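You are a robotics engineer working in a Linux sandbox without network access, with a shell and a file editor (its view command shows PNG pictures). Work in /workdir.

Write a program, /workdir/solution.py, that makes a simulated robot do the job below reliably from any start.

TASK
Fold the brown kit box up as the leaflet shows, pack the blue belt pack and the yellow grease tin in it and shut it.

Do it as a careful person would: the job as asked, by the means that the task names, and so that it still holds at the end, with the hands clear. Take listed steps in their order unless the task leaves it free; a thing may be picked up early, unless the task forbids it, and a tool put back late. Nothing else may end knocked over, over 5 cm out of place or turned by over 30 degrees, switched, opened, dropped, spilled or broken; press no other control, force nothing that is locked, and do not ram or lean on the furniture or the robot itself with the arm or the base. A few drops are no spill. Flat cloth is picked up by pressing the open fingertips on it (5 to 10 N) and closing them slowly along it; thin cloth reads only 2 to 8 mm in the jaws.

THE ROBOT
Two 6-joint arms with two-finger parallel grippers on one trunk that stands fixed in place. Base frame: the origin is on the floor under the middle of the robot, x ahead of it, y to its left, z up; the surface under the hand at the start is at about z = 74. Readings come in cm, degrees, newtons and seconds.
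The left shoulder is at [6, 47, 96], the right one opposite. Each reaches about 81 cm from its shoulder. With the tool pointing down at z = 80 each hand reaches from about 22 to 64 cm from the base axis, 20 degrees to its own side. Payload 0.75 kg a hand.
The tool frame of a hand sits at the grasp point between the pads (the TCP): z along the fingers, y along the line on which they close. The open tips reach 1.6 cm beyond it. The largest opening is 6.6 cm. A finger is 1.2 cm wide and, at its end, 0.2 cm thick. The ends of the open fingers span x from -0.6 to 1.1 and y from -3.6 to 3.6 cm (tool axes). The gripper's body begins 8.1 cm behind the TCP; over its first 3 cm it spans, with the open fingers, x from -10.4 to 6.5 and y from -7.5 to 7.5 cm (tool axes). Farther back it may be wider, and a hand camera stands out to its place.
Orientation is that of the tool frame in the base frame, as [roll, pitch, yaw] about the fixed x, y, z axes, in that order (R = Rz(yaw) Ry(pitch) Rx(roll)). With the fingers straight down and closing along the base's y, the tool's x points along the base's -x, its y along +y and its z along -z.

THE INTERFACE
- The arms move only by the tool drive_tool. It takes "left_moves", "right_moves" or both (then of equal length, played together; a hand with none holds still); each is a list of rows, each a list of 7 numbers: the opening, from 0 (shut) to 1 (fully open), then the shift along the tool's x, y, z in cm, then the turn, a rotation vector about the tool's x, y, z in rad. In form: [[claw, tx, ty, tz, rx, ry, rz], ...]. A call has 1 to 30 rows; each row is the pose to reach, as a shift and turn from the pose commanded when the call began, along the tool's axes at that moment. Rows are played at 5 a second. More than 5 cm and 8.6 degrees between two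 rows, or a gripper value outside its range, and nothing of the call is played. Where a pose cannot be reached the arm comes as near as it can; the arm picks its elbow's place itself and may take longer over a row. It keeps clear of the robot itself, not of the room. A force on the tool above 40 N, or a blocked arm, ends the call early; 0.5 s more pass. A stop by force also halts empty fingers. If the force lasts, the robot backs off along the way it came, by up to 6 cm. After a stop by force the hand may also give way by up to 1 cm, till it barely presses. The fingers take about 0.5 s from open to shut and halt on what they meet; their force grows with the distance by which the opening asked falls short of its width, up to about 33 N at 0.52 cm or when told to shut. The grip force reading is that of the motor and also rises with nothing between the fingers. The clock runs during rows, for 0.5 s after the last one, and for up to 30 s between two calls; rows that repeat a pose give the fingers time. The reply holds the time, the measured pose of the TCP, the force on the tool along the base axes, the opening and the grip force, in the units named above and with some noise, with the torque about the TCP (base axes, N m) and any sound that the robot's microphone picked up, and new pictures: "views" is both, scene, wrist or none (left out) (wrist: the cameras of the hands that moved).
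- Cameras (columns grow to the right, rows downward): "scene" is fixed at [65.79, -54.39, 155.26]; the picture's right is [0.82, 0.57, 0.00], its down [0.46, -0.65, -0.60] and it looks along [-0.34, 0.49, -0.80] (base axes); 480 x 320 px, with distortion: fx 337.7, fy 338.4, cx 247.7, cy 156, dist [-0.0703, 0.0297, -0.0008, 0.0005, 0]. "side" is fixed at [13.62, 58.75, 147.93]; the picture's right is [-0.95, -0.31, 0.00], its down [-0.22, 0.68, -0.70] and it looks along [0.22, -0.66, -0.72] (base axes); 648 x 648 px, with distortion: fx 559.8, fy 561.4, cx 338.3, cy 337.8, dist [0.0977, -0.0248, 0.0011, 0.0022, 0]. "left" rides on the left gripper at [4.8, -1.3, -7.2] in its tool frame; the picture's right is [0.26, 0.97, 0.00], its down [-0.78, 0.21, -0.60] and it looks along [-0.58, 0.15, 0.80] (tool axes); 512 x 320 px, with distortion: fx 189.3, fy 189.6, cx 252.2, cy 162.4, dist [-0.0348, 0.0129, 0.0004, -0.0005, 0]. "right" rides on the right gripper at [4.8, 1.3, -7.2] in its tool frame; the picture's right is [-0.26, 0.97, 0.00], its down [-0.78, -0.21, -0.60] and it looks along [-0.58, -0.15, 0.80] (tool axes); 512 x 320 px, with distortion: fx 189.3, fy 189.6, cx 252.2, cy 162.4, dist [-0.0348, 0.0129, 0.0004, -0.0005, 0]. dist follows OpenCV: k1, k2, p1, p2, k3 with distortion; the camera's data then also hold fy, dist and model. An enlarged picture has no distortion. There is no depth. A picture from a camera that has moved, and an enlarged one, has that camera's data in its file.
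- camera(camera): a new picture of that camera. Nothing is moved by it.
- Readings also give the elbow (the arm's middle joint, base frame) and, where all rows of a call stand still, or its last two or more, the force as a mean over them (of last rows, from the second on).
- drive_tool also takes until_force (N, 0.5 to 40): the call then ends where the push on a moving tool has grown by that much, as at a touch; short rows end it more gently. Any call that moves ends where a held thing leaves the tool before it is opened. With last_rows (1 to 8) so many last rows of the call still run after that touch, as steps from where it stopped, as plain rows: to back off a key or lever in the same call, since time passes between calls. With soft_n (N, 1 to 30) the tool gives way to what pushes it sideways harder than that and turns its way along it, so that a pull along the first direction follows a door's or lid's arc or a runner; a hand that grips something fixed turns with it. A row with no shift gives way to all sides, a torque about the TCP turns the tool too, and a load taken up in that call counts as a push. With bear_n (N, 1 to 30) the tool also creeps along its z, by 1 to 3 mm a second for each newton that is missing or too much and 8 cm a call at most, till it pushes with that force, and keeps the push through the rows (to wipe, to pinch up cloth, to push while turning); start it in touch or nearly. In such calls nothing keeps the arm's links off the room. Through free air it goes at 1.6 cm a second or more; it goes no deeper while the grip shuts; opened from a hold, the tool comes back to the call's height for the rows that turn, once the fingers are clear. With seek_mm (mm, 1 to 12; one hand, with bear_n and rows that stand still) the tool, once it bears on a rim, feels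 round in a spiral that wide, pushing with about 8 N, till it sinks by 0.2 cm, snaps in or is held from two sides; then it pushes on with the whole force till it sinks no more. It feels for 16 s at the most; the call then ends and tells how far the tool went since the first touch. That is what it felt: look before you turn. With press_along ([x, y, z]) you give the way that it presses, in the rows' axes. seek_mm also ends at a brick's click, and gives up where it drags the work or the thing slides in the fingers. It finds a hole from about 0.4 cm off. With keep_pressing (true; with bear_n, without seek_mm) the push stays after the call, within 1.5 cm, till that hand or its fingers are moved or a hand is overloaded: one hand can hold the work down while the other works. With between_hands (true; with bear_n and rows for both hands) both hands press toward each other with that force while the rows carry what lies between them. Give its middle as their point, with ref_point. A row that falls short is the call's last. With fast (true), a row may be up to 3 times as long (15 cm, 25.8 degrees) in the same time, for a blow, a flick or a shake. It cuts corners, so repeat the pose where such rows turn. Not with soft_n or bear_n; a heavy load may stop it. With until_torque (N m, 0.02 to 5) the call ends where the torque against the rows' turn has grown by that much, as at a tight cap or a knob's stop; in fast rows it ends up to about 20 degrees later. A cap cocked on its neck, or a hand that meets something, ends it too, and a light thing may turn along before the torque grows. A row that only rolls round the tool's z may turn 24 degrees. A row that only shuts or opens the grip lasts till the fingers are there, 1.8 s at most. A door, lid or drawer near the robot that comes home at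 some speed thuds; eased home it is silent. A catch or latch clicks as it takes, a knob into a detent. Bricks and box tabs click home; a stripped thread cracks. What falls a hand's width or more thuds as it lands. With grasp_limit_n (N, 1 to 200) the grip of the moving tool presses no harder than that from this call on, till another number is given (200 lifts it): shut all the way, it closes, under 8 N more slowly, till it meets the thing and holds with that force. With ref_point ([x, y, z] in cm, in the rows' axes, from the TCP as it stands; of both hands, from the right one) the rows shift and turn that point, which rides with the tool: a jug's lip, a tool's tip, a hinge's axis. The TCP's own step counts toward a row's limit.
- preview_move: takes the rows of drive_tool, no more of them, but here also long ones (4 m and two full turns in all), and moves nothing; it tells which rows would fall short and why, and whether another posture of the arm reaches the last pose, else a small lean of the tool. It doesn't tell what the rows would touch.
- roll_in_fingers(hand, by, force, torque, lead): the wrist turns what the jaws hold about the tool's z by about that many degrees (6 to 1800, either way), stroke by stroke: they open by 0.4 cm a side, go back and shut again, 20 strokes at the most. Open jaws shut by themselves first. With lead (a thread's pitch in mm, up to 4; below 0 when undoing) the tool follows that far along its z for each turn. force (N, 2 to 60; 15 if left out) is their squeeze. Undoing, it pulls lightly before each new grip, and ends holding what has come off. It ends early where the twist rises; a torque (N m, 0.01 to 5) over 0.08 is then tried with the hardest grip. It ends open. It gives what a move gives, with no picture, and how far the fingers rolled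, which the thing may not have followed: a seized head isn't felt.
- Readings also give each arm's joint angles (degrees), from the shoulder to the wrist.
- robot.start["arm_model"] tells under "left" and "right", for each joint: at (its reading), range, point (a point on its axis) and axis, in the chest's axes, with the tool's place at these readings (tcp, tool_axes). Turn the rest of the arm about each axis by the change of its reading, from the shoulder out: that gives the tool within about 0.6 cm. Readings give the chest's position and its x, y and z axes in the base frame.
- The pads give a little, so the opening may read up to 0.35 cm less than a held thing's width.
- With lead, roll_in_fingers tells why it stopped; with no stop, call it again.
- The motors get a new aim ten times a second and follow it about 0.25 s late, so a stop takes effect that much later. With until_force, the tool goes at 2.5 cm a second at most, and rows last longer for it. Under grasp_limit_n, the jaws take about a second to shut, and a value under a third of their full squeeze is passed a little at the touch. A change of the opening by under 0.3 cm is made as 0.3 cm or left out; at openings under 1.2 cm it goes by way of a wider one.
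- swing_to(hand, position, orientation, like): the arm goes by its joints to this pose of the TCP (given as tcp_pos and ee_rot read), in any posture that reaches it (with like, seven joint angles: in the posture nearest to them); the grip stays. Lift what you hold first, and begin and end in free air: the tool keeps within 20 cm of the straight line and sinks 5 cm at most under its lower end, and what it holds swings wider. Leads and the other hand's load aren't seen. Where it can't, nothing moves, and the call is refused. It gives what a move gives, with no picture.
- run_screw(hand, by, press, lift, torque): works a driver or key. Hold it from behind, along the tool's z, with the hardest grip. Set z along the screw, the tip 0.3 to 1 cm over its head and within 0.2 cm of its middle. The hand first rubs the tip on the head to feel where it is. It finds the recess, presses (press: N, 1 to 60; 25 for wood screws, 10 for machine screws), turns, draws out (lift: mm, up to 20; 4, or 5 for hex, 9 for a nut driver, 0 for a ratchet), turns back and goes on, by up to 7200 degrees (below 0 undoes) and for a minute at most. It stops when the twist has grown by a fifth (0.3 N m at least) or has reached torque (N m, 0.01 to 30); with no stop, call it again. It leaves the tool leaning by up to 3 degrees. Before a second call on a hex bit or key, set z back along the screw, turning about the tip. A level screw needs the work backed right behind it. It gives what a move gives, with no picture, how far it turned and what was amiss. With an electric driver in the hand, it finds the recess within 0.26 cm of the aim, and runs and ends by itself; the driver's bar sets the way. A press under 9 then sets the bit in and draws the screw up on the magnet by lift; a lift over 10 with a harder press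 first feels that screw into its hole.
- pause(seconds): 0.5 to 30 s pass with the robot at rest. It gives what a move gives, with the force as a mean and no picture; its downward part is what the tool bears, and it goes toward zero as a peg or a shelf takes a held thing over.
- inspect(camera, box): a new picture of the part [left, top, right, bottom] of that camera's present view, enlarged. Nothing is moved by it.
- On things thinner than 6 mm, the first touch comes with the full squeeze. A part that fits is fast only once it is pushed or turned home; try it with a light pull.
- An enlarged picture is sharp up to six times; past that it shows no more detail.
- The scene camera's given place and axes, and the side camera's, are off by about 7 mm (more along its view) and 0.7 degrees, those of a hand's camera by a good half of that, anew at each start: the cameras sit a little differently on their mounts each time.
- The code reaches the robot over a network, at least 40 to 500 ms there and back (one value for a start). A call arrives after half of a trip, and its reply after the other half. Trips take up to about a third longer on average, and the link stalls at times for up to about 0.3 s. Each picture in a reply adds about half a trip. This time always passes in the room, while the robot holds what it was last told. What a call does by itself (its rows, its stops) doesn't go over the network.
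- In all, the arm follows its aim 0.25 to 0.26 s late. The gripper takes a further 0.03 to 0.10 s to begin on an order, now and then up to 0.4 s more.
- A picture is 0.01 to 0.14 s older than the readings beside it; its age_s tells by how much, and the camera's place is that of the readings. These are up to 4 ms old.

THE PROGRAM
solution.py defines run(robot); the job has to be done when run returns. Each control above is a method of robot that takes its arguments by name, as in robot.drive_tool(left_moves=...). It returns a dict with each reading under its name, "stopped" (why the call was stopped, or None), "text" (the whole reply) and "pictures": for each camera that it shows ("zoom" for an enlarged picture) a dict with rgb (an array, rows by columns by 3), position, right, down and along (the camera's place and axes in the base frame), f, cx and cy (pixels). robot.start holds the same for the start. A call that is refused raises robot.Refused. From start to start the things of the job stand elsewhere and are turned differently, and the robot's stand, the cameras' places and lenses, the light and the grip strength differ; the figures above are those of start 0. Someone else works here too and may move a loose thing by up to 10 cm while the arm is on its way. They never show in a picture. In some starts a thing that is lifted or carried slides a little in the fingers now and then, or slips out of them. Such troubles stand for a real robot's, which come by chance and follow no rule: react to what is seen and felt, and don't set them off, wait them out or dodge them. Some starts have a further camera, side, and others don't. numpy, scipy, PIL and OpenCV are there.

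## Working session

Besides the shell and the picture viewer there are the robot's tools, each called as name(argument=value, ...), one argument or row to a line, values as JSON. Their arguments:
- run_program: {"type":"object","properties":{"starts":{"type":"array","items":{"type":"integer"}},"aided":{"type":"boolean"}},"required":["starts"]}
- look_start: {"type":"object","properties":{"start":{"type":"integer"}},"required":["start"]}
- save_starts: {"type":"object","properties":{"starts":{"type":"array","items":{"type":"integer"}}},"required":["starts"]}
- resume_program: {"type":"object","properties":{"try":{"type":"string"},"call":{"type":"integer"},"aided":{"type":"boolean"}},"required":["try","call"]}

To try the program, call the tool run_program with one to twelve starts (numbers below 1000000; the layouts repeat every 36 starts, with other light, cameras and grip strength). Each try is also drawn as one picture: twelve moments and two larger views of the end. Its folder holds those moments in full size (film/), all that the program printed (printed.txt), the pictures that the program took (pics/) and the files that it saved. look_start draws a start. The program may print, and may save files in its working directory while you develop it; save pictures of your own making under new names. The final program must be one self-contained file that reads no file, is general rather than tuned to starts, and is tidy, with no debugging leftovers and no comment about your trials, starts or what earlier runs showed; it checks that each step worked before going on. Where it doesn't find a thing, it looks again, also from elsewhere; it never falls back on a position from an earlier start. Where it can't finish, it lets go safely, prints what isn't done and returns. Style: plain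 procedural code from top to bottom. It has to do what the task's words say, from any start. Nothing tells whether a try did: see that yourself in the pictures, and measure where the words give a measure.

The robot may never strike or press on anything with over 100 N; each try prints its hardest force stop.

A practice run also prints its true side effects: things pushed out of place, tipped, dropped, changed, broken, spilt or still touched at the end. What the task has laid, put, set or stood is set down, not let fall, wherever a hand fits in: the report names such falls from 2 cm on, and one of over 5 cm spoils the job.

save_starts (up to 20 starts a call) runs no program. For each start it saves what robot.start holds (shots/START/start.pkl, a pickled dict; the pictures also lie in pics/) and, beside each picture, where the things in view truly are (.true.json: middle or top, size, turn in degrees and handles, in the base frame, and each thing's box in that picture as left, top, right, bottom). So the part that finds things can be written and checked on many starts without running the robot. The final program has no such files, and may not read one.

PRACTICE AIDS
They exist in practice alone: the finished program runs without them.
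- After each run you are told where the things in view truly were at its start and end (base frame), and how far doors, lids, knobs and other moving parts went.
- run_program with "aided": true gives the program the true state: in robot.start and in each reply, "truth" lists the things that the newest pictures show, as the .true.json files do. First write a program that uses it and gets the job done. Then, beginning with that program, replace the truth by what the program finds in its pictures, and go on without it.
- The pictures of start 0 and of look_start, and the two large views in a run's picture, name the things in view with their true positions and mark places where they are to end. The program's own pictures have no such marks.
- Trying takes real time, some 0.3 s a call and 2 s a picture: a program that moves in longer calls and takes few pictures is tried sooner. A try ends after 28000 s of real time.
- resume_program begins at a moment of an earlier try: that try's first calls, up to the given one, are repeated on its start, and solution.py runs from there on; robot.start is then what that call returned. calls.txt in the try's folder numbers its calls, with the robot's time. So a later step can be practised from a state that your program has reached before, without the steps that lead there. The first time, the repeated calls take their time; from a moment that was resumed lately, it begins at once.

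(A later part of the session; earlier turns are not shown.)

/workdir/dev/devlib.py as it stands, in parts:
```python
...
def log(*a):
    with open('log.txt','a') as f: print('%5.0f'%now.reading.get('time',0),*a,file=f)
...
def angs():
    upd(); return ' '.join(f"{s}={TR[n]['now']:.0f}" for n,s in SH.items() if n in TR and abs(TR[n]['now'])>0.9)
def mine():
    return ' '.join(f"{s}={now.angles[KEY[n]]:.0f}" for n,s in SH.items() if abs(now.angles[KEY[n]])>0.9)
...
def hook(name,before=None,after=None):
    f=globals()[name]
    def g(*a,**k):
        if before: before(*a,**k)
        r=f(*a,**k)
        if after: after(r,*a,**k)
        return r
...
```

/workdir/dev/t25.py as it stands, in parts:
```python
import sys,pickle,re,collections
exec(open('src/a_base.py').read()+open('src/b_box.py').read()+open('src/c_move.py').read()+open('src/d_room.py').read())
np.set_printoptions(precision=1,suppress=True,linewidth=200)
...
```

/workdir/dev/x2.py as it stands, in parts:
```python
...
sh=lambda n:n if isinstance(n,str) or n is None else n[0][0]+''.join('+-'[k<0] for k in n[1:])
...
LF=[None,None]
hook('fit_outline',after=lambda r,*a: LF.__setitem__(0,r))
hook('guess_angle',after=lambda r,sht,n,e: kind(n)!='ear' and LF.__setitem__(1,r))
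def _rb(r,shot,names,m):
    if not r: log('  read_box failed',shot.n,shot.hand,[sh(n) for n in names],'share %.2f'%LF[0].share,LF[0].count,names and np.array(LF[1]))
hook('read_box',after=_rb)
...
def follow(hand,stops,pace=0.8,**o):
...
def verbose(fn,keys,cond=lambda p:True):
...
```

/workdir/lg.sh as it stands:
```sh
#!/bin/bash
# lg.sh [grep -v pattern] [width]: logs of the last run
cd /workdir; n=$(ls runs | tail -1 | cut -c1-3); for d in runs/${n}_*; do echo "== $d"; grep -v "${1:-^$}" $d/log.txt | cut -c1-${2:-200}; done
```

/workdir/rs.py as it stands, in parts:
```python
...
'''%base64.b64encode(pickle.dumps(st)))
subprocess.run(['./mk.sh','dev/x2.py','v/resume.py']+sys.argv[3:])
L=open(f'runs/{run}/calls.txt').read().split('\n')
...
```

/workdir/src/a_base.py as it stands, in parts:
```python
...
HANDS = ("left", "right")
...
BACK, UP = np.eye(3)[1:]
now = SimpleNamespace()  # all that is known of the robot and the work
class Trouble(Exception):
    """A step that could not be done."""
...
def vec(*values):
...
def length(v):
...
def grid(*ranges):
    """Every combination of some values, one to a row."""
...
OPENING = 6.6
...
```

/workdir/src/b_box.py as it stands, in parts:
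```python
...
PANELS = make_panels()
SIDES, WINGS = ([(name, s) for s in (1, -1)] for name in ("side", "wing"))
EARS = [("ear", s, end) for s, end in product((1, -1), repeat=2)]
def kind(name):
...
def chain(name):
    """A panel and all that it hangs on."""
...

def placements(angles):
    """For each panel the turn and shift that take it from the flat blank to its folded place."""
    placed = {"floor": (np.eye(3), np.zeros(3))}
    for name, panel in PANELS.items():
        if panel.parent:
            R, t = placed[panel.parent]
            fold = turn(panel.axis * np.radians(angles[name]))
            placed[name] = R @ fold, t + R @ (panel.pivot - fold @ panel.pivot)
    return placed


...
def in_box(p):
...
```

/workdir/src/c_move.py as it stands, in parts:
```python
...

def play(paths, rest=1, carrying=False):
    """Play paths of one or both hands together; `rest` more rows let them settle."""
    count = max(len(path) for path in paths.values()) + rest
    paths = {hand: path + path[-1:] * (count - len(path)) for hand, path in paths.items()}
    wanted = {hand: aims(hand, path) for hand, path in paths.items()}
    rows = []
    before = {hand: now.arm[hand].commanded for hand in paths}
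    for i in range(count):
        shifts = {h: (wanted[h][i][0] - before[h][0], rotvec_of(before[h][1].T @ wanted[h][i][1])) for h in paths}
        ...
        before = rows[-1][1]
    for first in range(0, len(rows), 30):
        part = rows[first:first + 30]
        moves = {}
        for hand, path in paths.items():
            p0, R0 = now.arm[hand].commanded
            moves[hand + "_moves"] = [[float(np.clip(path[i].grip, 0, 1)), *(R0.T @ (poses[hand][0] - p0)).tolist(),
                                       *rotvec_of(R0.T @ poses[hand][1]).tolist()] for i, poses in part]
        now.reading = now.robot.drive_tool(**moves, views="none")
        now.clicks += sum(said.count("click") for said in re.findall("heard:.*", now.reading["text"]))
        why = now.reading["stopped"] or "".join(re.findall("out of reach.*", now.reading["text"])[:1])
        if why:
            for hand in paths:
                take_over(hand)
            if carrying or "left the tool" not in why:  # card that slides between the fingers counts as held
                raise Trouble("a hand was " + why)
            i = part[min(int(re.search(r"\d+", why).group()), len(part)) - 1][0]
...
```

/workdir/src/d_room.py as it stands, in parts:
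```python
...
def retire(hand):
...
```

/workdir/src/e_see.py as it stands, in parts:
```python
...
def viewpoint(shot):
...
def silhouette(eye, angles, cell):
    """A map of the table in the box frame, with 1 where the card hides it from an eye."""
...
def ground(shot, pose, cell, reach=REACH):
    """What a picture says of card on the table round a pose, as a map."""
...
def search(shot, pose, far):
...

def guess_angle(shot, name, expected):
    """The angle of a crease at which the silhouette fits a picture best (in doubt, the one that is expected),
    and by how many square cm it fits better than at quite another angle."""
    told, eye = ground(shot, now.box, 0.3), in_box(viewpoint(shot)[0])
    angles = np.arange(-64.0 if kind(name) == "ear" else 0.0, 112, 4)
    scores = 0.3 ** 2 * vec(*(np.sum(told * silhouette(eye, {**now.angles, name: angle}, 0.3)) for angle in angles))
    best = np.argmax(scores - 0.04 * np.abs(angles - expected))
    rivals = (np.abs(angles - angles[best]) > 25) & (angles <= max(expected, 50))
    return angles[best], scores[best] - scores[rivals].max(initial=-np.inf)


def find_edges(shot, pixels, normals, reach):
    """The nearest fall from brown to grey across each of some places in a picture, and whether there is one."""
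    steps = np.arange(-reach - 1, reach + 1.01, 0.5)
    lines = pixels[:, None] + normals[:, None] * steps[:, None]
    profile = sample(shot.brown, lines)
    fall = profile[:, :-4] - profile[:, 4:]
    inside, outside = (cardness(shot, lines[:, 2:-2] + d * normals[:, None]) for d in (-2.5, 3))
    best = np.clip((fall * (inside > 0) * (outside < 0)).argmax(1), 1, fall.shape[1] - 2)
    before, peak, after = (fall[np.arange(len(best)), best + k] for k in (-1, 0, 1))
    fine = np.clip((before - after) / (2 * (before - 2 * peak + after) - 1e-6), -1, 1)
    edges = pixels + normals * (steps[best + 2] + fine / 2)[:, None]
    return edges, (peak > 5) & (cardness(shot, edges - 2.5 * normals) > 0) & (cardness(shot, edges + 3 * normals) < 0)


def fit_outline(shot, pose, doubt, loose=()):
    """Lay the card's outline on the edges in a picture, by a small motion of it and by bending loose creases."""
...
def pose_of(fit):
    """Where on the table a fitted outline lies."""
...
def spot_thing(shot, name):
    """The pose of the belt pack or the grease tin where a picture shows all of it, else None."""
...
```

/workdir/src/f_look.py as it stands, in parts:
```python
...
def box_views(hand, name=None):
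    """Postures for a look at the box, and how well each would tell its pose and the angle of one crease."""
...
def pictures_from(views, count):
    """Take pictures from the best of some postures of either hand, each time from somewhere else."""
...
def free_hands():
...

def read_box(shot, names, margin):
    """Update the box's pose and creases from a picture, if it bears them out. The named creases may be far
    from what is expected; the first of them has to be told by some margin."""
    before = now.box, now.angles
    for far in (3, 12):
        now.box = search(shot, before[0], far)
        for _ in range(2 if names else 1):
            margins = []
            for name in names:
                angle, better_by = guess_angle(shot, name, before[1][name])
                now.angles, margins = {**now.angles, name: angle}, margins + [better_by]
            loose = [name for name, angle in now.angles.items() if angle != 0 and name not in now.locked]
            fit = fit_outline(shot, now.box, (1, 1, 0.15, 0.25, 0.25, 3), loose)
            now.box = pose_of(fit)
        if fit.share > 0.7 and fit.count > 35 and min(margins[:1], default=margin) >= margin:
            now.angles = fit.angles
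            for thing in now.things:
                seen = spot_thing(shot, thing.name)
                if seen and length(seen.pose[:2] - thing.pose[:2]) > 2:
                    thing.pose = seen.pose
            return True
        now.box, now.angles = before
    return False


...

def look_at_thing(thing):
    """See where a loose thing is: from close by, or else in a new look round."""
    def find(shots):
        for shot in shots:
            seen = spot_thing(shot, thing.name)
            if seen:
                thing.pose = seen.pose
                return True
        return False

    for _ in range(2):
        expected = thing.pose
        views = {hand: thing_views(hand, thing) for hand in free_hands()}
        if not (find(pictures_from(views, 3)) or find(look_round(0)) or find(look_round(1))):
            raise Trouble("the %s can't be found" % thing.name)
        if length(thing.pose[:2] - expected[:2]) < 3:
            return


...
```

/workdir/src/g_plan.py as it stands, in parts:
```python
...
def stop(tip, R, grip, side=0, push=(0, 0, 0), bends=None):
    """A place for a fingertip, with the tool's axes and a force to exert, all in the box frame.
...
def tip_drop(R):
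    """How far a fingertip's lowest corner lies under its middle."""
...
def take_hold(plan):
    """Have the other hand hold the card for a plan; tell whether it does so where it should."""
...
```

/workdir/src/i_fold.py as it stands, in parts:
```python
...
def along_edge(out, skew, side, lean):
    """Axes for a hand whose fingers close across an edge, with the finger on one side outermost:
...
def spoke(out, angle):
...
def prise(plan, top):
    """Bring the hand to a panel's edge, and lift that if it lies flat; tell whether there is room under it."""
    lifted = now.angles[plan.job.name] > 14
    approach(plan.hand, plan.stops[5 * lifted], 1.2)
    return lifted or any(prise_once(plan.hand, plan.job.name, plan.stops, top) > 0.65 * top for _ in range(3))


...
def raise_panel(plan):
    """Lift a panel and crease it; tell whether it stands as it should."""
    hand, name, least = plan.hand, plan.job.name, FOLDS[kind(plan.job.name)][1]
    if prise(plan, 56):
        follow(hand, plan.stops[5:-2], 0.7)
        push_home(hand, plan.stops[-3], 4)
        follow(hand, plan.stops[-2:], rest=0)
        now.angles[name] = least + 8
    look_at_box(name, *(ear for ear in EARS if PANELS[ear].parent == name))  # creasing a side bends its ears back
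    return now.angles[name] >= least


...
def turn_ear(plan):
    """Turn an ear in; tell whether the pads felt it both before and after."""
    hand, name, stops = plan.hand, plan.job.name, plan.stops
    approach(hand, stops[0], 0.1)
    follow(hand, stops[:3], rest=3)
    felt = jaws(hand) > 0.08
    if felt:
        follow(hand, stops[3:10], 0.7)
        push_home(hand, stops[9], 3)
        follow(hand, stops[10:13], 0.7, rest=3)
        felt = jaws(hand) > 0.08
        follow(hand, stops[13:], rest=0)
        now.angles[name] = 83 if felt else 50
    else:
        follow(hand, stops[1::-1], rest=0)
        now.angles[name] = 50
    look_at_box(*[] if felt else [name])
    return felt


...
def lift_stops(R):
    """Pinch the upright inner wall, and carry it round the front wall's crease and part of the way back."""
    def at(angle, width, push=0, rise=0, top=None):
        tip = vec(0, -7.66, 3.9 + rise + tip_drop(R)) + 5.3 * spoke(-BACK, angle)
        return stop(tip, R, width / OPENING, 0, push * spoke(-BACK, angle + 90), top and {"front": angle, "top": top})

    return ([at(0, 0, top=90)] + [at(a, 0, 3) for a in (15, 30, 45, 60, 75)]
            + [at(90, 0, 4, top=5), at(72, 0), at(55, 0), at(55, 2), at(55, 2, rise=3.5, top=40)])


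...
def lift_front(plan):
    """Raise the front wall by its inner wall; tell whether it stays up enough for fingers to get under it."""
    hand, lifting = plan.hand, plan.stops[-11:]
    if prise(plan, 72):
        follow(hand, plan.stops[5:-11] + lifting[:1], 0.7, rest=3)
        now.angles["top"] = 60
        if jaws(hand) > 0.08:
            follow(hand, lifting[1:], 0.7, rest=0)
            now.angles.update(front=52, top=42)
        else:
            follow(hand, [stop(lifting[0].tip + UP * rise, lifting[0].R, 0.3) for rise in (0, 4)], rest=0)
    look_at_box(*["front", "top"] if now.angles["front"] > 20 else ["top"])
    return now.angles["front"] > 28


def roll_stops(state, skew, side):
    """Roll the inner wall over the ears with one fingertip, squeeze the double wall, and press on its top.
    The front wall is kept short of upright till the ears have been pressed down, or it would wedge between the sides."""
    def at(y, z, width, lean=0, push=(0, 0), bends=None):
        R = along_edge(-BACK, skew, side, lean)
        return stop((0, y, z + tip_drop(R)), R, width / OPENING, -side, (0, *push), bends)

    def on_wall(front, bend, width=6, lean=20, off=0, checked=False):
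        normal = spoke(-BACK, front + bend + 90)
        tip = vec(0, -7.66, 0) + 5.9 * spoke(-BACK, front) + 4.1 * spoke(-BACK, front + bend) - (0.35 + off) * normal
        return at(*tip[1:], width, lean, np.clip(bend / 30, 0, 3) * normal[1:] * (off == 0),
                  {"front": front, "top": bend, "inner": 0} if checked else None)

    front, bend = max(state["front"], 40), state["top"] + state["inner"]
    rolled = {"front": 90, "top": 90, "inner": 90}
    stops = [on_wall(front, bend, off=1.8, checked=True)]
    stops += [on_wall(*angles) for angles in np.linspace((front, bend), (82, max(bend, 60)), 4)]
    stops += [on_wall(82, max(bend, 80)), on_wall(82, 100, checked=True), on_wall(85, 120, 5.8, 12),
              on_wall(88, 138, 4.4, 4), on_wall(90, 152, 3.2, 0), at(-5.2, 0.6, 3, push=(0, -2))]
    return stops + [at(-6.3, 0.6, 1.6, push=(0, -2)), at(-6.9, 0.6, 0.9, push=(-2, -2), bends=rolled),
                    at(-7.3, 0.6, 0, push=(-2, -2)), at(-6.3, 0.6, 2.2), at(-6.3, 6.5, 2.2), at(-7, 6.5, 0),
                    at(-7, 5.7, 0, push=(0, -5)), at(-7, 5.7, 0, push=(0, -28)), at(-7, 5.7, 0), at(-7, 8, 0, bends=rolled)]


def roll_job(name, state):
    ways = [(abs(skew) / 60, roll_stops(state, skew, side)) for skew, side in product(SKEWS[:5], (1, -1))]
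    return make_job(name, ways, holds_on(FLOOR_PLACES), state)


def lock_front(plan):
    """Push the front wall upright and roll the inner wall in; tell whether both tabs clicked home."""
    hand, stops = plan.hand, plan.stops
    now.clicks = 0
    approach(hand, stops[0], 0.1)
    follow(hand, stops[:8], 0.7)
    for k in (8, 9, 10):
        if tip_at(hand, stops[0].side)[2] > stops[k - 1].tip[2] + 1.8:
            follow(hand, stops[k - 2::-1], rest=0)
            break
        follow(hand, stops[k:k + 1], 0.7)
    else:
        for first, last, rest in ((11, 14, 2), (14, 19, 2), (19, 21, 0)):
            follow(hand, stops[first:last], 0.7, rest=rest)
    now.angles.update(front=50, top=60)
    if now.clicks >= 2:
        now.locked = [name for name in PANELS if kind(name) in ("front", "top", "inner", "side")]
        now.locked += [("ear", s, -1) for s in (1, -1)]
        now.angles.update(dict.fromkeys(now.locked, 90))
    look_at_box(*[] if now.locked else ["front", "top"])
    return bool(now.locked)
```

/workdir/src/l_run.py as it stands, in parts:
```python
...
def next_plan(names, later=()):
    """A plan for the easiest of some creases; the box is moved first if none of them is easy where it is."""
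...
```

```bash
cd /workdir; ./lg.sh '^   *[a-zA-Z~^]' 170
```

```text
== runs/055_start25
  109 leaflet [63.52  0.11 74.  ] edge [1.   0.01 0.  ] 20.4 [array([ 41.19, -22.76, 166.94]), array([ 43.76, -32.37,  10.17])]
  109 PLAN s+ left 2.3 [15.3   0.    0.79] [-0.08 -0.72 -0.69] 1 hold [-6.   -2.    0.49] [ 0.22  0.13 -0.97] cpu 12
  142   prise 48
  159 FAILED s+ | true RS=83 RF=-12 RB=-12 | mine RS=70 RB=8 | [39.23  1.11  7.52] ([39.0, 0.5], 7.0, 0)
  159 PLAN s+ left 2.3 [15.3   0.    0.72] [-0.2  -0.59 -0.78] -1 hold [-6.   -2.    0.49] [ 0.22  0.13 -0.97] cpu 14
  184 DONE s+ | true RS=89 RF=-33 RB=-33 | mine RS=90 RF=-38 RB=-34 | [39.17  1.19  7.66] ([38.9, 0.5], 7.0, 0)
  184 SLIDE [39.17  1.19  7.66] -> [42.  4.  0.]
  233 drag [42.  4.  0.] got [42.3   4.05  0.99] ([41.8, 3.3], 0.0, 0) [array([ 6., 25.]), array([ -6. , -10.3])]
  233 PLAN s- left 2.1 [-15.3   -3.     0.48] [ 0.12 -0.21 -0.97] -1 hold [ 6.   -5.5   0.41] [ 0.    0.68 -0.73] cpu 32
  259   prise 71
  275 DONE s- | true LS=90 RS=89 LF=-39 RF=-32 LB=-39 RB=-32 | mine LS=91 RS=91 LF=-40 RF=-34 LB=-40 RB=-34 | [42.54  4.18  1.48] ([42.0, 3.5], 1.0, 0)
  275 PLAN e-+ left 1.0 [-11.57  10.89   6.4 ] [ 0. -0. -1.] 0 hold [ 6.   -5.5   0.41] [ 0.    0.68 -0.73] cpu 36
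  310 DONE e-+ | true LS=86 RS=89 LF=-38 RF=-32 LB=84 RB=-32 | mine LS=84 RS=91 LF=-37 RF=-34 LB=83 RB=-34 | [42.63  4.29  1.79] ([42.1, 3.6], 1.0, 0)
  310 PLAN e-- right 1.5 [-11.4  -11.02   6.4 ] [ 0.  0. -1.] 0 hold [0.   5.5  0.48] [-0.14 -0.48 -0.87] cpu 38
  354 DONE e-- | true LS=87 RS=89 LF=84 RF=-32 LB=84 RB=-32 | mine LS=86 RS=92 LF=83 RF=-32 LB=83 RB=-30 | [42.81  4.    1.5 ] ([42.3, 3.4], 1.0, 0)
  354 PLAN e++ left 2.2 [11.02 11.27  6.4 ] [-0. -0. -1.] 0 hold [-3.   -2.    0.64] [ 0.45  0.21 -0.87] cpu 39
  398 DONE e++ | true LS=87 RS=83 LF=84 RF=-32 LB=84 RB=82 | mine LS=89 RS=85 LF=83 RF=-33 LB=83 RB=83 | [42.96  4.06  1.08] ([42.5, 3.4], 1.0, 0)
  398 SLIDE [42.96  4.06  1.08] -> [ 33.   4. -24.]
  435 drag [ 33.   4. -24.] got [ 34.31   2.99 -20.08] ([34.0, 2.4], -21.0, 0) [array([ 6., 25.]), array([  0. , -10.3])]
  462 drag [ 33.   4. -24.] got [ 32.74   3.96 -23.77] ([32.4, 3.4], -24.0, 0) [array([-6., 25.]), array([  6. , -10.3])]
  462 PLAN e+- right 1.4 [ 11.17 -11.18   6.4 ] [-0.  0. -1.] 0 hold [0.   5.5  0.47] [ 0.   -0.26 -0.97] cpu 46
  507 DONE e+- | true LS=87 RS=85 LF=84 RF=86 LB=83 RB=82 | mine LS=87 RS=87 LF=83 RF=83 LB=83 RB=84 | [ 32.78   3.87 -23.77] ([32.4, 3.3], -24.0, 0)
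  507 PLAN top right 0.2 [  0.   -19.65   0.48] [-0.21  0.12 -0.97] -1 hold [0.   5.5  0.47] [ 0.   -0.26 -0.97] cpu 47
  522   prise 70
  538 FAILED top | true LS=86 RS=85 LF=84 RF=86 LB=83 RB=82 FW=40 WT=3 | mine LS=85 RS=91 LF=83 RF=83 LB=83 RB=84 FW=15 WT=72 | [ 32.72   3.78 -23.58] ([32.4, 3.3], -24.0
  538 PLAN top right 1.2 [  0.   -19.65   0.48] [-0.21  0.12 -0.97] 1 hold [0.   5.5  0.47] [ 0.   -0.26 -0.97] cpu 49
  546 PRINT Trying again, since the right arm was held up on its way
  550 PLAN top right 0.8 [  0.   -19.65   0.35] [ 0.    0.12 -0.99] -1 hold [0.   5.5  0.47] [ 0.   -0.26 -0.97] cpu 50
  575 DONE top | true LS=85 RS=85 LF=84 RF=86 LB=83 RB=82 FW=29 WT=3 | mine LS=85 RS=85 LF=83 RF=83 LB=83 RB=83 FW=32 WT=46 | [ 32.69   4.56 -23.3 ] ([32.4, 3.9], -24.0, 
  575 PLAN front right 0.4 [  0.   -14.62   7.92] [-0.21  0.33 -0.92] 1 hold [0.   5.5  0.47] [ 0.   -0.26 -0.97] cpu 52
  580      r [  0.   -14.62   7.92] off [-0.07 -0.16 -0.22] w 6.0 LS=85 RS=85 LF=84 RF=86 FW=27 WT=3 IW=56
  581      r [  0.   -12.82   8.05] off [ 0.15  0.12 -0.02] w 6.0 LS=85 RS=85 LF=84 RF=86 FW=30 WT=3 IW=64
  582      r [  0.   -10.43   9.02] off [0.09 0.17 0.01] w 6.0 LS=85 RS=85 LF=84 RF=86 FW=30 WT=4 IW=63
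  583      r [ 0.   -7.91  9.28] off [ 0.19  0.1  -0.  ] w 6.0 LS=85 RS=85 LF=84 RF=86 FW=29 WT=4 IW=61
  585      r [ 0.   -5.47  8.84] off [ 0.16 -0.04 -0.09] w 6.0 LS=85 RS=85 LF=84 RF=86 FW=31 WT=5 IW=82
  586      r [ 0.   -4.69  7.64] off [ 0.17 -0.02 -0.21] w 6.0 LS=85 RS=85 LF=84 RF=86 FW=26 WT=8 IW=106
  587      r [ 0.   -4.37  6.24] off [ 0.2  -0.07 -0.26] w 6.0 LS=85 RS=85 LF=84 RF=86 FW=18 WT=10 IW=126
  588      r [ 0.   -4.31  4.65] off [ 0.15 -0.25 -0.33] w 5.7 LS=85 RS=85 LF=84 RF=86 FW=13 WT=10 IW=135
  590      r [ 0.   -4.77  3.37] off [ 0.15 -0.36 -0.24] w 4.5 LS=85 RS=85 LF=86 RF=86 FW=19 WT=11 IW=143
  591      r [ 0.   -5.43  2.61] off [ 0.12 -0.35 -0.11] w 3.2 LS=85 RS=85 LF=86 RF=86 FW=20 WT=10 IW=150
  592      r [ 0.   -5.2   0.77] off [0.12 0.09 0.17] w 2.9 LS=83 RS=85 LF=85 RF=86 FW=16 WT=20 IW=154
  594      r [ 0.   -6.3   0.77] off [0.1  0.12 0.14] w 1.5 LS=83 RS=85 LF=84 RF=86 FW=7 WT=13 IW=144
  595      r [ 0.   -6.9   0.77] off [-0.01 -0.17 -0.11] w 0.9 LS=83 RS=85 LF=84 RF=86 FW=7 WT=9 IW=116
  596      r [ 0.   -7.3   0.77] off [-0.07 -0.18  0.04] w 0.0 LS=83 RS=85 LF=84 RF=86 FW=18 WT=8 IW=92
  597      r [ 0.   -6.3   0.77] off [-0.03 -0.   -0.04] w 2.2 LS=83 RS=85 LF=84 RF=86 FW=18 WT=8 IW=85
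  600      r [ 0.   -6.3   6.67] off [-0.09  0.07 -0.  ] w 2.2 LS=83 RS=85 LF=84 RF=86 FW=18 WT=8 IW=85
  600      r [ 0.   -7.    6.67] off [0.08 0.01 0.07] w 0.0 LS=83 RS=85 LF=84 RF=86 FW=18 WT=8 IW=85
  602      r [ 0.   -7.    5.87] off [ 0.06 -0.27 -0.59] w 0.0 LS=83 RS=85 LF=84 RF=86 FW=18 WT=8 IW=85
  604      r [ 0.   -7.    5.87] off [-0.04 -2.08 -3.64] w 0.0 LS=83 RS=85 LF=84 RF=86 FW=18 WT=8 IW=85
  606      r [ 0.   -7.    5.87] off [-0.08 -0.81 -1.56] w 0.0 LS=83 RS=85 LF=84 RF=86 FW=18 WT=8 IW=85
  607      r [ 0.   -7.    8.17] off [ 0.04 -0.04  0.09] w 0.0 LS=83 RS=85 LF=84 RF=86 FW=18 WT=8 IW=85
  610 FAILED front | true LS=83 RS=85 LF=84 RF=86 LB=83 RB=82 FW=18 WT=8 IW=85 | mine LS=85 RS=84 LF=83 RF=85 LB=83 RB=83 FW=32 WT=60 | [ 32.27   4.93 -23.5 ] ([32.1, 4.3
  610 PRINT Stopped, since end. Not done: locking the front wall, raising the lid's wings and flap, packing, shutting the lid.
  620 END LS=83 RS=85 LF=84 RF=86 LB=83 RB=82 FW=18 WT=8 IW=85 [([40.2, -23.3, 75.0], -13.0, 0), ([42.7, -32.7, 75.0], 32.0, 0)]
== runs/055_start3
  126 leaflet [63.58  8.72 74.  ] edge [1.   0.01 0.  ] 15.8 [array([ 40.31, -28.05, 119.2 ]), array([ 59.23, -22.72,  11.24])]
  126 PLAN s+ left 1.6 [15.3  3.   0.6] [-0.11 -0.41 -0.91] 1 hold [-6.    2.    0.71] [ 0.68 -0.07 -0.73] cpu 12
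  160   prise 53
  178 DONE s+ | true RS=85 RB=-16 | mine RS=83 RF=-14 RB=1 | [38.91  2.42 23.48] ([39.0, 2.1], 23.0, 0)
  178 PLAN s- right 2.1 [-15.3    0.     0.48] [ 0.12  0.21 -0.97] 1 hold [3.   5.5  0.61] [-0.38 -0.33 -0.87] cpu 14
  214   prise 58
  232 DONE s- | true LS=92 RS=85 LF=-41 RF=-16 LB=-41 RB=-16 | mine LS=93 RS=86 LF=-41 RF=-15 LB=-40 RB=1 | [39.1   2.03 23.74] ([39.3, 1.9], 24.0, 0)
  232 PLAN e-- right 0.9 [-11.58 -10.87   6.4 ] [ 0.  0. -1.] 0 hold [3.   5.5  0.61] [-0.38 -0.33 -0.87] cpu 16
  270 DONE e-- | true LS=87 RS=85 LF=86 RF=-16 LB=-41 RB=-16 | mine LS=87 RS=86 LF=83 RF=-15 LB=-42 RB=1 | [38.99  1.67 22.87] ([39.1, 1.5], 23.0, 0)
  270 PLAN e++ left 1.4 [ 8.97 11.81  6.4 ] [-0. -0. -1.] 0 hold [-3.   -2.    0.65] [ 0.49 -0.07 -0.87] cpu 18
  321 DONE e++ | true LS=85 RS=84 LF=85 RF=-15 LB=-41 RB=83 | mine LS=87 RS=84 LF=83 RF=-15 LB=-42 RB=82 | [39.55  1.69 19.58] ([39.7, 1.3], 20.0, 0)
  321 PLAN e-+ left 1.9 [-11.63  10.83   6.4 ] [ 0. -0. -1.] 0 hold [ 0.   -5.5   0.39] [ 0.    0.5  -0.87] cpu 20
  375 DONE e-+ | true LS=85 RS=84 LF=85 RF=-15 LB=86 RB=83 | mine LS=83 RS=86 LF=83 RF=-16 LB=83 RB=82 | [39.65  1.84 19.38] ([39.7, 1.5], 19.0, 0)
  375 SLIDE [39.65  1.84 19.38] -> [ 33.   0. -24.]
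  414 drag [ 33.01   0.   -23.93] got [ 35.34  -0.85 -17.59] ([35.4, -1.1], -18.0, 0) [array([ 6., 25.]), array([-3., -2.])]
  444 drag [ 33.   0. -24.] got [ 33.65  -0.34 -21.98] ([33.8, -0.6], -22.0, 0) [array([-6., 25.]), array([  6. , -10.3])]
  444 PLAN e+- right 1.3 [ 10.17 -11.65   6.4 ] [-0.  0. -1.] 0 hold [0.   5.5  0.63] [ 0.14 -0.67 -0.73] cpu 27
  490 DONE e+- | true LS=85 RS=80 LF=85 RF=82 LB=85 RB=82 | mine LS=86 RS=82 LF=83 RF=83 LB=83 RB=84 | [ 33.85  -0.72 -21.26] ([34.1, -0.9], -21.0, 0)
  490 PLAN top right -0.2 [  0.   -19.65   0.48] [-0.21  0.12 -0.97] -1 hold [0.   5.5  0.63] [ 0.14 -0.67 -0.73] cpu 29
  508   prise 75
  526 DONE top | true LS=85 RS=80 LF=86 RF=82 LB=85 RB=82 FW=40 WT=5 | mine LS=84 RS=82 LF=83 RF=83 LB=82 RB=88 FW=36 WT=44 | [ 33.99  -0.82 -21.45] ([34.2, -1.0], -21.0,
  526 PLAN front right 0.1 [  0.   -14.75   7.84] [-0.21  0.33 -0.92] 1 hold [0.   5.5  0.63] [ 0.14 -0.67 -0.73] cpu 30
  532      r [  0.   -14.75   7.84] off [ 0.08 -0.07 -0.21] w 6.0 LS=85 RS=80 LF=86 RF=82 FW=40 WT=5 IW=38
  534      r [  0.   -12.96   8.03] off [ 0.06  0.07 -0.15] w 6.0 LS=85 RS=80 LF=86 RF=82 FW=41 WT=5 IW=41
  535      r [  0.   -10.52   9.04] off [ 0.05 -0.08 -0.09] w 6.0 LS=85 RS=80 LF=86 RF=82 FW=56 WT=6 IW=41
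  537      r [ 0.   -7.95  9.31] off [-0.02 -0.17 -0.21] w 6.0 LS=85 RS=80 LF=86 RF=84 FW=68 WT=7 IW=48
  539      r [ 0.   -5.47  8.84] off [ 0.05 -0.2  -0.22] w 6.0 LS=85 RS=80 LF=88 RF=87 FW=79 WT=8 IW=56
  540      r [ 0.   -4.69  7.64] off [ 0.03 -0.17 -0.19] w 6.0 LS=85 RS=80 LF=88 RF=87 FW=80 WT=10 IW=72
  542      r [ 0.   -4.37  6.24] off [ 0.04 -0.14 -0.15] w 6.0 LS=85 RS=80 LF=88 RF=88 FW=81 WT=13 IW=88
  543      r [ 0.   -4.31  4.65] off [0.06 0.69 0.67] w 5.8 LS=85 RS=82 LF=90 RF=101 FW=90 WT=13 IW=90
  545      r [ 0.   -4.77  3.37] off [0.04 0.02 0.  ] w 4.4 LS=86 RS=86 LF=90 RF=90 FW=89 WT=15 IW=121
  546      r [ 0.   -5.43  2.61] off [0.06 0.25 0.26] w 3.2 LS=87 RS=87 LF=90 RF=90 FW=90 WT=16 IW=130
  548      r [ 0.   -5.2   0.77] off [-0.01  0.39  0.37] w 3.1 LS=87 RS=87 LF=90 RF=90 FW=90 WT=20 IW=129
  549      r [ 0.   -6.3   0.77] off [-0.04  0.72 -0.07] w 2.3 LS=87 RS=87 LF=90 RF=90 FW=90 WT=30 IW=129
  550      r [ 0.   -6.9   0.77] off [-0.07  0.15 -0.29] w 1.2 LS=88 RS=88 LF=90 RF=90 FW=91 WT=51 IW=124
  551      r [ 0.   -7.3   0.77] off [-0.06  0.2  -0.31] w 0.8 LS=88 RS=88 LF=90 RF=90 FW=90 WT=58 IW=121
  553      r [ 0.   -6.3   0.77] off [-0.01  0.1  -0.14] w 2.2 LS=88 RS=88 LF=90 RF=90 FW=90 WT=50 IW=119
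  555      r [ 0.   -6.3   6.67] off [ 0.13 -0.11  0.05] w 2.2 LS=88 RS=86 LF=87 RF=86 FW=62 WT=29 IW=75
  556      r [ 0.   -7.    6.67] off [ 0.2  -0.07 -0.03] w 0.0 LS=88 RS=86 LF=86 RF=85 FW=56 WT=29 IW=78
  558      r [ 0.   -7.    5.87] off [ 0.16  0.13 -0.01] w 0.0 LS=88 RS=88 LF=86 RF=86 FW=56 WT=31 IW=87
  560      r [ 0.   -7.    5.87] off [ 0.15  0.17 -0.31] w 0.0 LS=90 RS=90 LF=88 RF=88 FW=56 WT=31 IW=90
  562      r [ 0.   -7.    5.87] off [ 0.08 -0.13 -0.23] w 0.0 LS=90 RS=90 LF=88 RF=88 FW=55 WT=31 IW=90
  564      r [ 0.   -7.    8.17] off [ 0.25 -0.02 -0.09] w 0.0 LS=90 RS=86 LF=88 RF=84 FW=52 WT=28 IW=74
  569 FAILED front | true LS=90 RS=86 LF=88 RF=84 LB=85 RB=82 FW=52 WT=28 IW=74 | mine LS=82 RS=87 LF=82 RF=83 LB=82 RB=88 FW=67 WT=87 | [ 33.4   -2.37 -21.94] ([34.2, -1
  569 PRINT Stopped, since end. Not done: locking the front wall, raising the lid's wings and flap, packing, shutting the lid.
  580 END LS=90 RS=86 LF=88 RF=84 LB=85 RB=82 FW=51 WT=28 IW=74 [([39.9, -28.1, 75.0], -62.0, 0), ([59.2, -22.9, 75.0], 170.0, 0)]
== runs/055_start32
  116 leaflet [58.37 -1.3  74.  ] edge [1.   0.01 0.  ] 17.7 [array([ 35.28, -37.18, 111.62]), array([ 40.33, -22.53,  11.75])]
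  116 PLAN s+ left 1.8 [15.3  0.   0.6] [-0.11 -0.41 -0.91] 1 hold [-6.   -2.    0.41] [ 0.    0.68 -0.73] cpu 12
  149   prise 52
  166 FAILED s+ | true RS=84 RF=-12 RB=-12 | mine RS=73 RB=4 | [35.02  1.39 15.5 ] ([34.7, 1.6], 16.0, 0)
  166 PLAN s+ left 1.2 [15.3  0.   0.6] [-0.11 -0.41 -0.91] -1 hold [-6.   -2.    0.41] [ 0.    0.68 -0.73] cpu 14
  190 DONE s+ | true RS=90 RF=-33 RB=-33 | mine RS=88 RB=1 | [34.91  1.68 15.5 ] ([34.7, 1.7], 16.0, 0)
  190 SLIDE [34.91  1.68 15.5 ] -> [42.  4.  0.]
  247 drag [42.  4.  0.] got [41.38  3.49  2.53] ([41.0, 3.7], 3.0, 0) [array([ 6. , 22.5]), array([ -6. , -10.3])]
  247 PLAN s- left 2.2 [-15.3    0.     0.48] [ 0.12 -0.21 -0.97] -1 hold [ 6.   -2.    0.41] [ 0.    0.68 -0.73] cpu 40
  275   prise 64
  291 DONE s- | true LS=91 RS=89 LF=-40 RF=-33 LB=-40 RB=-33 | mine LS=92 RS=90 LF=-41 LB=-41 RB=1 | [41.55  3.49  2.86] ([41.2, 3.8], 4.0, 0)
  291 PLAN e-+ left 1.2 [-11.63  10.83   6.4 ] [ 0. -0. -1.] 0 hold [-3.   -5.5   0.69] [ 0.    0.68 -0.73] cpu 44
  341 DONE e-+ | true LS=88 RS=89 LF=-40 RF=-33 LB=82 RB=-33 | mine LS=89 RS=91 LF=-41 LB=83 RB=1 | [41.17  3.99  5.39] ([40.9, 4.3], 6.0, 0)
  341 PLAN e++ left 0.8 [ 8.98 11.81  6.4 ] [-0. -0. -1.] 0 hold [-3.   -5.5   0.69] [ 0.    0.68 -0.73] cpu 46
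  354 FAILED e++ | true LS=88 RS=82 LF=-40 RF=-33 LB=82 RB=-34 | mine LS=89 RS=84 LF=-41 LB=83 RB=-33 | [41.33  4.04  5.34] ([40.9, 4.3], 6.0, 0)
  354 PLAN e++ left 1.2 [11.14 11.2   6.4 ] [-0. -0. -1.] 0 hold [-3.   -5.5   0.69] [ 0.    0.68 -0.73] cpu 48
  386 DONE e++ | true LS=88 RS=83 LF=-40 RF=-33 LB=81 RB=84 | mine LS=85 RS=85 LF=-37 LB=83 RB=83 | [41.54  4.22  4.56] ([41.2, 4.5], 5.0, 0)
  386 PLAN e-- right 1.6 [-11.39 -11.03   6.4 ] [ 0.  0. -1.] 0 hold [0.   5.5  0.48] [-0.14 -0.48 -0.87] cpu 49
  431 DONE e-- | true LS=88 RS=83 LF=84 RF=-33 LB=81 RB=84 | mine LS=88 RS=85 LF=83 LB=83 RB=83 | [41.39  4.2   3.77] ([41.1, 4.3], 5.0, 0)
  431 SLIDE [41.39  4.2   3.77] -> [36.  0.  0.]
  464 drag [36.  0.  0.] got [36.69  0.12  0.68] ([36.4, 0.4], 2.0, 0) [array([ 6., 25.]), array([  0. , -10.3])]
  464 PLAN e+- right 1.7 [  9.05 -11.81   6.4 ] [-0.  0. -1.] 0 hold [-6.    2.    0.37] [ 0.   -0.26 -0.97] cpu 53
  492 FAILED e+- | true LS=88 RS=82 LF=83 RF=-37 LB=81 RB=83 | mine LS=86 RS=86 LF=83 RF=-35 LB=83 RB=83 | [36.69  0.31  0.92] ([36.5, 0.4], 2.0, 0)
  492 PLAN e+- right 1.6 [ 11.27 -11.11   6.4 ] [-0.  0. -1.] 0 hold [-6.    2.    0.37] [ 0.   -0.26 -0.97] cpu 54
  523 DONE e+- | true LS=88 RS=82 LF=83 RF=86 LB=81 RB=83 | mine LS=87 RS=83 LF=83 RF=83 LB=83 RB=83 | [36.61  0.38  1.21] ([36.4, 0.6], 2.0, 0)
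  523 PLAN top right 1.2 [  0.   -19.65   0.35] [ 0.    0.12 -0.99] -1 hold [0.   5.5  0.47] [ 0.   -0.26 -0.97] cpu 55
  559   prise 69
  576 DONE top | true LS=86 RS=82 LF=83 RF=86 LB=81 RB=83 FW=35 WT=42 | mine LS=86 RS=84 LF=83 RF=83 LB=83 RB=84 FW=34 WT=48 | [36.64  0.33  0.9 ] ([36.4, 0.6], 2.0, 0)
  576 PLAN front right 0.6 [  0.   -14.45   7.9 ] [ 0.    0.34 -0.94] 1 hold [0.   5.5  0.48] [-0.14 -0.48 -0.87] cpu 57
  594      r [  0.   -14.45   7.9 ] off [ 0.11  0.01 -0.21] w 6.0 LS=86 RS=82 LF=83 RF=86 FW=35 WT=42 IW=5
  595      r [  0.   -12.65   7.95] off [ 0.   -0.02 -0.04] w 6.0 LS=86 RS=82 LF=83 RF=86 FW=35 WT=46 IW=6
  596      r [  0.   -10.32   8.88] off [-0.01 -0.04 -0.22] w 6.0 LS=86 RS=82 LF=83 RF=86 FW=48 WT=51 IW=6
  598      r [ 0.   -7.86  9.14] off [ 0.07 -0.21 -0.28] w 5.9 LS=85 RS=82 LF=85 RF=86 FW=60 WT=57 IW=7
  599      r [ 0.   -5.47  8.72] off [ 0.16 -0.22 -0.24] w 6.0 LS=85 RS=82 LF=86 RF=86 FW=69 WT=66 IW=8
  601      r [ 0.   -4.69  7.52] off [ 0.17 -0.3  -0.21] w 6.0 LS=85 RS=82 LF=86 RF=86 FW=69 WT=79 IW=10
  602      r [ 0.   -4.37  6.12] off [0.18 0.13 0.12] w 6.0 LS=87 RS=86 LF=89 RF=94 FW=73 WT=85 IW=14
  603      r [ 0.   -4.31  4.52] off [0.21 0.14 0.77] w 5.7 LS=90 RS=90 LF=91 RF=94 FW=74 WT=83 IW=28
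  605      r [ 0.   -4.77  3.24] off [0.15 0.46 1.09] w 4.4 LS=92 RS=92 LF=94 RF=95 FW=81 WT=67 IW=55
  606      r [ 0.   -5.43  2.48] off [0.15 0.05 0.11] w 3.1 LS=92 RS=92 LF=90 RF=90 FW=88 WT=73 IW=80
  608      r [ 0.   -5.2   0.64] off [-0.06  0.15 -0.04] w 3.0 LS=91 RS=91 LF=90 RF=90 FW=88 WT=82 IW=76
  610      r [ 0.   -6.3   0.64] off [-0.06  0.1  -0.04] w 1.6 LS=91 RS=91 LF=90 RF=90 FW=89 WT=74 IW=98
  613      r [ 0.   -6.9   0.64] off [-0.02  0.04 -0.04] w 1.0 LS=91 RS=91 LF=90 RF=90 FW=90 WT=69 IW=109
  614      r [ 0.   -7.3   0.64] off [-0.02  0.29 -0.04] w 0.8 LS=91 RS=91 LF=90 RF=90 FW=90 WT=70 IW=110
  615      r [ 0.   -6.3   0.64] off [-0.08 -0.11 -0.28] w 2.2 LS=91 RS=91 LF=90 RF=90 FW=90 WT=69 IW=109
  617      r [ 0.   -6.3   6.54] off [-0.02 -0.09 -0.1 ] w 2.2 LS=91 RS=91 LF=88 RF=88 FW=58 WT=46 IW=64
  618      r [ 0.   -7.    6.54] off [ 0.09 -0.22 -0.05] w 0.0 LS=91 RS=91 LF=88 RF=88 FW=51 WT=47 IW=64
  620      r [ 0.   -7.    5.74] off [ 0.07 -0.15 -0.07] w 0.0 LS=91 RS=91 LF=88 RF=88 FW=50 WT=51 IW=70
  622      r [ 0.   -7.    5.74] off [ 0.09 -0.16 -0.12] w 0.0 LS=91 RS=91 LF=88 RF=88 FW=50 WT=51 IW=71
  624      r [ 0.   -7.    5.74] off [ 0.06 -0.18 -0.05] w 0.0 LS=91 RS=91 LF=88 RF=88 FW=49 WT=51 IW=71
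  625      r [ 0.   -7.    8.04] off [ 0.05  0.   -0.09] w 0.0 LS=91 RS=91 LF=88 RF=88 FW=50 WT=45 IW=63
  630 FAILED front | true LS=91 RS=91 LF=88 RF=88 LB=81 RB=83 FW=50 WT=45 IW=63 | mine LS=86 RS=91 LF=83 RF=83 LB=83 RB=84 FW=48 WT=108 | [36.9   0.11  1.05] ([36.7, 0.2]
  630 PRINT Stopped, since end. Not done: locking the front wall, raising the lid's wings and flap, packing, shutting the lid.
  639 END LS=91 RS=91 LF=88 RF=88 LB=81 RB=83 FW=50 WT=45 IW=63 [([35.4, -36.8, 75.0], 112.0, 0), ([40.2, -22.2, 75.0], 121.0, 0)]
```

```bash
cd /workdir; grep -l "click" runs/*/log.txt runs/*/printed.txt 2>/dev/null | head; for f in $(grep -l "click" runs/*/log.txt runs/*/printed.txt 2>/dev/null | head -3); do echo $f; grep -B14 -A3 -m1 "click" $f | cut -c1-230; done
```

```text
runs/035_start25/log.txt
runs/035_start25/log.txt
[40.5   1.2   0.06]
want [ 0.   -5.    2.04] [0. 0. 0.] off [0.28 0.12 0.53] w 2.88 1.4 [] [None, 82.9, 65.3] [40.5, 1.2, 74.1]
want [ 0.   -5.    0.64] [ 0.  0. -2.] off [0.01 0.16 0.27] w 2.88 1.4 [] [None, 86.7, 71.1] [40.5, 1.2, 74.1]
want [ 0.   -6.3   0.64] [ 0.  0. -2.] off [0.01 0.46 0.23] w 1.76 10.0 [] [None, 76.7, 92.8] [40.5, 1.2, 74.1]
   (resumed after slip stop)
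want [ 0.   -6.9   0.64] [ 0. -2. -2.] off [0.02 0.17 0.2 ] w 0.93 3.8 [] [None, 76.9, 103.4] [40.5, 1.2, 74.1]
want [ 0.   -7.3   0.64] [ 0. -2. -2.] off [0.03 0.52 0.17] w 0.83 29.0 [] [None, 78.3, 102.1] [40.5, 1.2, 74.1]
want [ 0.   -6.3   0.64] [0. 0. 0.] off [-0.07 -0.16 -0.38] w 2.18 0.2 [] [None, 78.8, 100.3] [40.5, 1.2, 74.1]
want [ 0.   -6.3   6.54] [0. 0. 0.] off [ 0.01  0.04 -0.  ] w 2.18 0.1 [] [None, 78.8, 100.3] [40.5, 1.2, 74.1]
want [ 0.   -7.    6.54] [0. 0. 0.] off [0.12 0.03 0.14] w 0.0 23.4 [] [None, 78.8, 100.3] [40.5, 1.2, 74.1]
want [ 0.   -7.    5.74] [ 0.  0. -5.] off [-0.05 -0.03 -0.09] w 0.0 23.6 ['heard: click, click'] [None, 81.1, 98.1] [40.5, 1.2, 74.1]
want [ 0.   -7.    5.74] [  0.   0. -12.] off [-0.04 -0.03 -0.09] w 0.0 23.7 [] [None, 81.2, 97.9] [40.5, 1.2, 74.1]
want [ 0.   -7.    5.74] [  0.   0. -20.] off [-0.03 -0.04 -0.11] w 0.0 23.9 [] [None, 84.5, 94.7] [40.5, 1.2, 74.1]
want [ 0.   -7.    5.74] [  0.   0. -28.] off [ 0.   -0.03 -0.17] w 0.0 23.9 [] [None, 89.3, 89.9] [40.5, 1.2, 74.1]
```

```bash
cd /workdir; python3 - <<'E'
def sub(f,a,b,n=1):
    s=open(f).read(); assert s.count(a)>=1,(f,a); open(f,'w').write(s.replace(a,b) if n==0 else s.replace(a,b,n))
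sub('src/c_move.py','def play(paths, rest=1, carrying=False):','def play(paths, rest=1, carrying=False, **options):')
sub('src/c_move.py','drive_tool(**moves, views="none")','drive_tool(**moves, **options, views="none")')
s=open('src/i_fold.py').read()
i=s.index('def roll_stops'); j=s.index('def roll_job')
s=s[:i]+'''def roll_stops(state, skew, side):
    """Roll the inner wall over the ears with one fingertip, squeeze the double wall, stroke it down so that
    the tabs drop into their slots, and press on its top."""
    def at(y, z, width, lean=0, push=(0, 0), bends=None):
        R = along_edge(-BACK, skew, side, lean)
        return stop((0, y, z + tip_drop(R)), R, width / OPENING, -side, (0, *push), bends)

    def on_wall(front, bend, radius=3.4, width=6, lean=24, off=0, checked=False):
        normal = spoke(-BACK, front + bend + 90)
        tip = vec(0, -7.66, 0) + 5.9 * spoke(-BACK, front) + radius * spoke(-BACK, front + bend) - (0.35 + off) * normal
        return at(*tip[1:], width, lean, np.clip(bend / 30, 0, 3) * normal[1:] * (off == 0),
                  rolled(front, bend) if checked else None)

    front, bend = (state["front"], state["top"] + state["inner"]) if state["front"] > 10 else (40, 40)
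    stops = [on_wall(front, bend, off=1.8, checked=True)]
    stops += [on_wall(*angles) for angles in np.linspace((front, bend), (82, max(bend, 60)), 4)]
    stops += [on_wall(82, max(bend, 80)), on_wall(82, max(bend, 100), 3.6, checked=True), on_wall(85, 120, 3.9, 5.8, 12),
              on_wall(88, 138, 4.1, 4.4, 4), on_wall(90, 152, 4.2, 3.2, 0), at(-5.6, 1.7, 2.5, push=(-2, -2))]
    return stops + [at(-6.8, 1.8, 1, push=(-1, 0)), at(-7.3, 1.8, 0, bends=rolled(90, 180)),
                    at(-7.3, 1.6, 0, push=(0, -16)), at(-7.3, 0.4, 0, push=(0, -24)), at(-7.3, 0.5, 0),
                    at(-6.3, 0.6, 2.2), at(-6.3, 6.5, 2.2), at(-7.2, 6.5, 0), at(-7.2, 5.7, 0, push=(0, -3)),
                    at(-7.2, 5.7, 0, push=(0, -22)), at(-7.2, 5.7, 0), at(-7.2, 8, 0, bends=rolled(90, 180))]


'''+s[j:]
s=s.replace('''        for first, last, rest in ((11, 14, 2), (14, 19, 2), (19, 21, 0)):
            follow(hand, stops[first:last], 0.7, rest=rest)
    now.angles.update(front=50, top=60)
''','''        follow(hand, stops[11:13], 0.7, rest=3)
        follow(hand, stops[13:15], 0.3, rest=2, grasp_limit_n=10)
        follow(hand, stops[15:21], 0.7, rest=2, grasp_limit_n=200)
        follow(hand, stops[21:], 0.7, rest=0)
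    now.angles.update(rolled(50, 90))
''')
s=s.replace('look_at_box(*[] if now.locked else ["front", "top"])','look_at_box(None if now.locked else "front")')
s=s.replace('look_at_box(*[] if felt else [name])','look_at_box(None if felt else name)')
s=s.replace('''        now.angles[name] = least + 8
    look_at_box(name, *(ear for ear in EARS if PANELS[ear].parent == name))  # creasing a side bends its ears back
''','''        now.angles.update({name: least + 8, **ears_of(name, -32)})
    look_at_box(name)
''')
s=s.replace('''    def at(angle, width, push=0, rise=0, top=None):''','''    def at(angle, width, push=0, rise=0, bend=None):''').replace('top and {"front": angle, "top": top})','bend and rolled(angle, bend))').replace('top=90)]','bend=90)]').replace('top=5)','bend=5)').replace('top=40)','bend=40)')
s=s.replace('''        now.angles["top"] = 60
''','''        now.angles.update(rolled(0, 60))
''').replace('now.angles.update(front=52, top=42)','now.angles.update(rolled(40, 42))').replace('''    look_at_box(*["front", "top"] if now.angles["front"] > 20 else ["top"])
    return now.angles["front"] > 28''','''    look_at_box("front")
    return now.angles["front"] > 22''')
s=s.replace('''    lifted = now.angles[plan.job.name] > 14
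''','''    lifted = sum(now.angles[name] for name in chain("inner" if plan.job.name == "top" else plan.job.name)) > 14
''')
open('src/i_fold.py','w').write(s)
sub('src/b_box.py','''def placements(angles):''','''def rolled(front, bend):
    """The creases of the front wall, with its inner wall bent over by so much in all."""
    return {"front": front, "top": bend / 2, "inner": bend / 2}


def ears_of(name, angle):
    return {ear: angle for ear in EARS if PANELS[ear].parent == name}


def placements(angles):''')
s=open('src/e_see.py').read()
i=s.index('def guess_angle'); j=s.index('def find_edges')
s=s[:i]+'''def shapes(name):
    """The angles that a crease may have, together with those of the creases that bend along with it."""
    if name in ("front", "top"):
        return [rolled(*angles) for angles in grid(range(0, 91, 6), range(0, 181, 10))]
    if name in ("back", "lid"):
        return [{"back": back, "lid": lid} for back, lid in grid(range(0, 91, 6), range(0, 91, 6))]
    if name in SIDES:  # creasing a side levers its ears back
        return [{name: angle, **ears_of(name, ears)} for angle, ears in grid(range(0, 101, 4), range(0, -51, -10))]
    return [{name: angle} for angle in np.arange(-52.0 if name in EARS else 0.0, 112, 4)]


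def guess_shape(shot, name, expected):
    """The shape in which the silhouette fits a picture best (in doubt, the one that is expected),
    and by how many square cm it fits better than with the first crease at quite another angle."""
    told, eye, options = ground(shot, now.box, 0.3), in_box(viewpoint(shot)[0]), shapes(name)
    angles, expected = np.array([list(shape.values()) for shape in options]), [expected[key] for key in options[0]]
    scores = 0.3 ** 2 * vec(*(np.sum(told * silhouette(eye, {**now.angles, **shape}, 0.3)) for shape in options))
    best = np.argmax(scores - 0.04 * np.abs(angles - expected).sum(1))
    rivals = (np.abs(angles[:, 0] - angles[best, 0]) > 25) & (angles[:, 0] <= max(expected[0], 50))
    return options[best], scores[best] - scores[rivals].max(initial=-np.inf)


'''+s[j:]
open('src/e_see.py','w').write(s)
s=open('src/f_look.py').read()
i=s.index('def read_box'); j=s.index('def look_at_thing')
s=s[:i]+'''def read_box(shot, name, margin):
    """Update the box's pose and creases from a picture, if it bears them out. A named crease may be far
    from what is expected, and has to be told by some margin."""
    before, better_by = (now.box, now.angles), margin
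    for far in (3, 12):
        now.box = search(shot, before[0], far)
        for _ in range(2 if name else 1):
            if name:
                shape, better_by = guess_shape(shot, name, before[1])
                now.angles = {**now.angles, **shape}
            loose = [crease for crease, angle in now.angles.items() if angle != 0 and crease not in now.locked]
            fit = fit_outline(shot, now.box, (1, 1, 0.15, 0.25, 0.25, 3), loose)
            now.box = pose_of(fit)
        if fit.share > 0.7 and fit.count > 35 and better_by >= margin:
            now.angles = fit.angles
            for thing in now.things:
                seen = spot_thing(shot, thing.name)
                if seen and length(seen.pose[:2] - thing.pose[:2]) > 2:
                    thing.pose = seen.pose
            return True
        now.box, now.angles = before
    return False


def look_at_box(name=None):
    """See where the box is and how it is folded, from more places if need be."""
    for count, margin in ((2, 5), (3, 4), (4, -np.inf)):
        views = {hand: box_views(hand, name) for hand in free_hands()}
        if any(read_box(shot, name, margin) for shot in pictures_from(views, count)):
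            return
        for hand in HANDS:
            retire(hand)
    raise Trouble("the box can't be made out")


'''+s[j:]
open('src/f_look.py','w').write(s)
sub('dev/x2.py',"hook('guess_angle',after=lambda r,sht,n,e: kind(n)!='ear' and LF.__setitem__(1,r))","hook('guess_shape',after=lambda r,sht,n,e: LF.__setitem__(1,[*r[0].values(),r[1]]))")
sub('dev/x2.py',"[sh(n) for n in names]","sh(names)")
E
cat > dev/y2.py <<'E'
verbose('lock_front','LS RS LF RF FW WT IW')
def exp():
    look_at_box('front'); log(angs(),'|',mine())
    plan=next_plan(['front']); take_hold(plan) and lock_front(plan)
E
./rs.py 055_start3 526 dev/y2.py; grep -A2 " 52[56]\." runs/055_start3/calls.txt;  grep -A2 " 57[56]\." runs/055_start32/calls.txt
```

```text
526.1 ['205 526.1 s drive_tool']
205 526.1 s drive_tool
206 526.4 s camera
207 528.4 s drive_tool
208 528.7 s camera
233 576.2 s drive_tool
234 576.3 s camera
235 579.2 s drive_tool
236 581.5 s drive_tool
```

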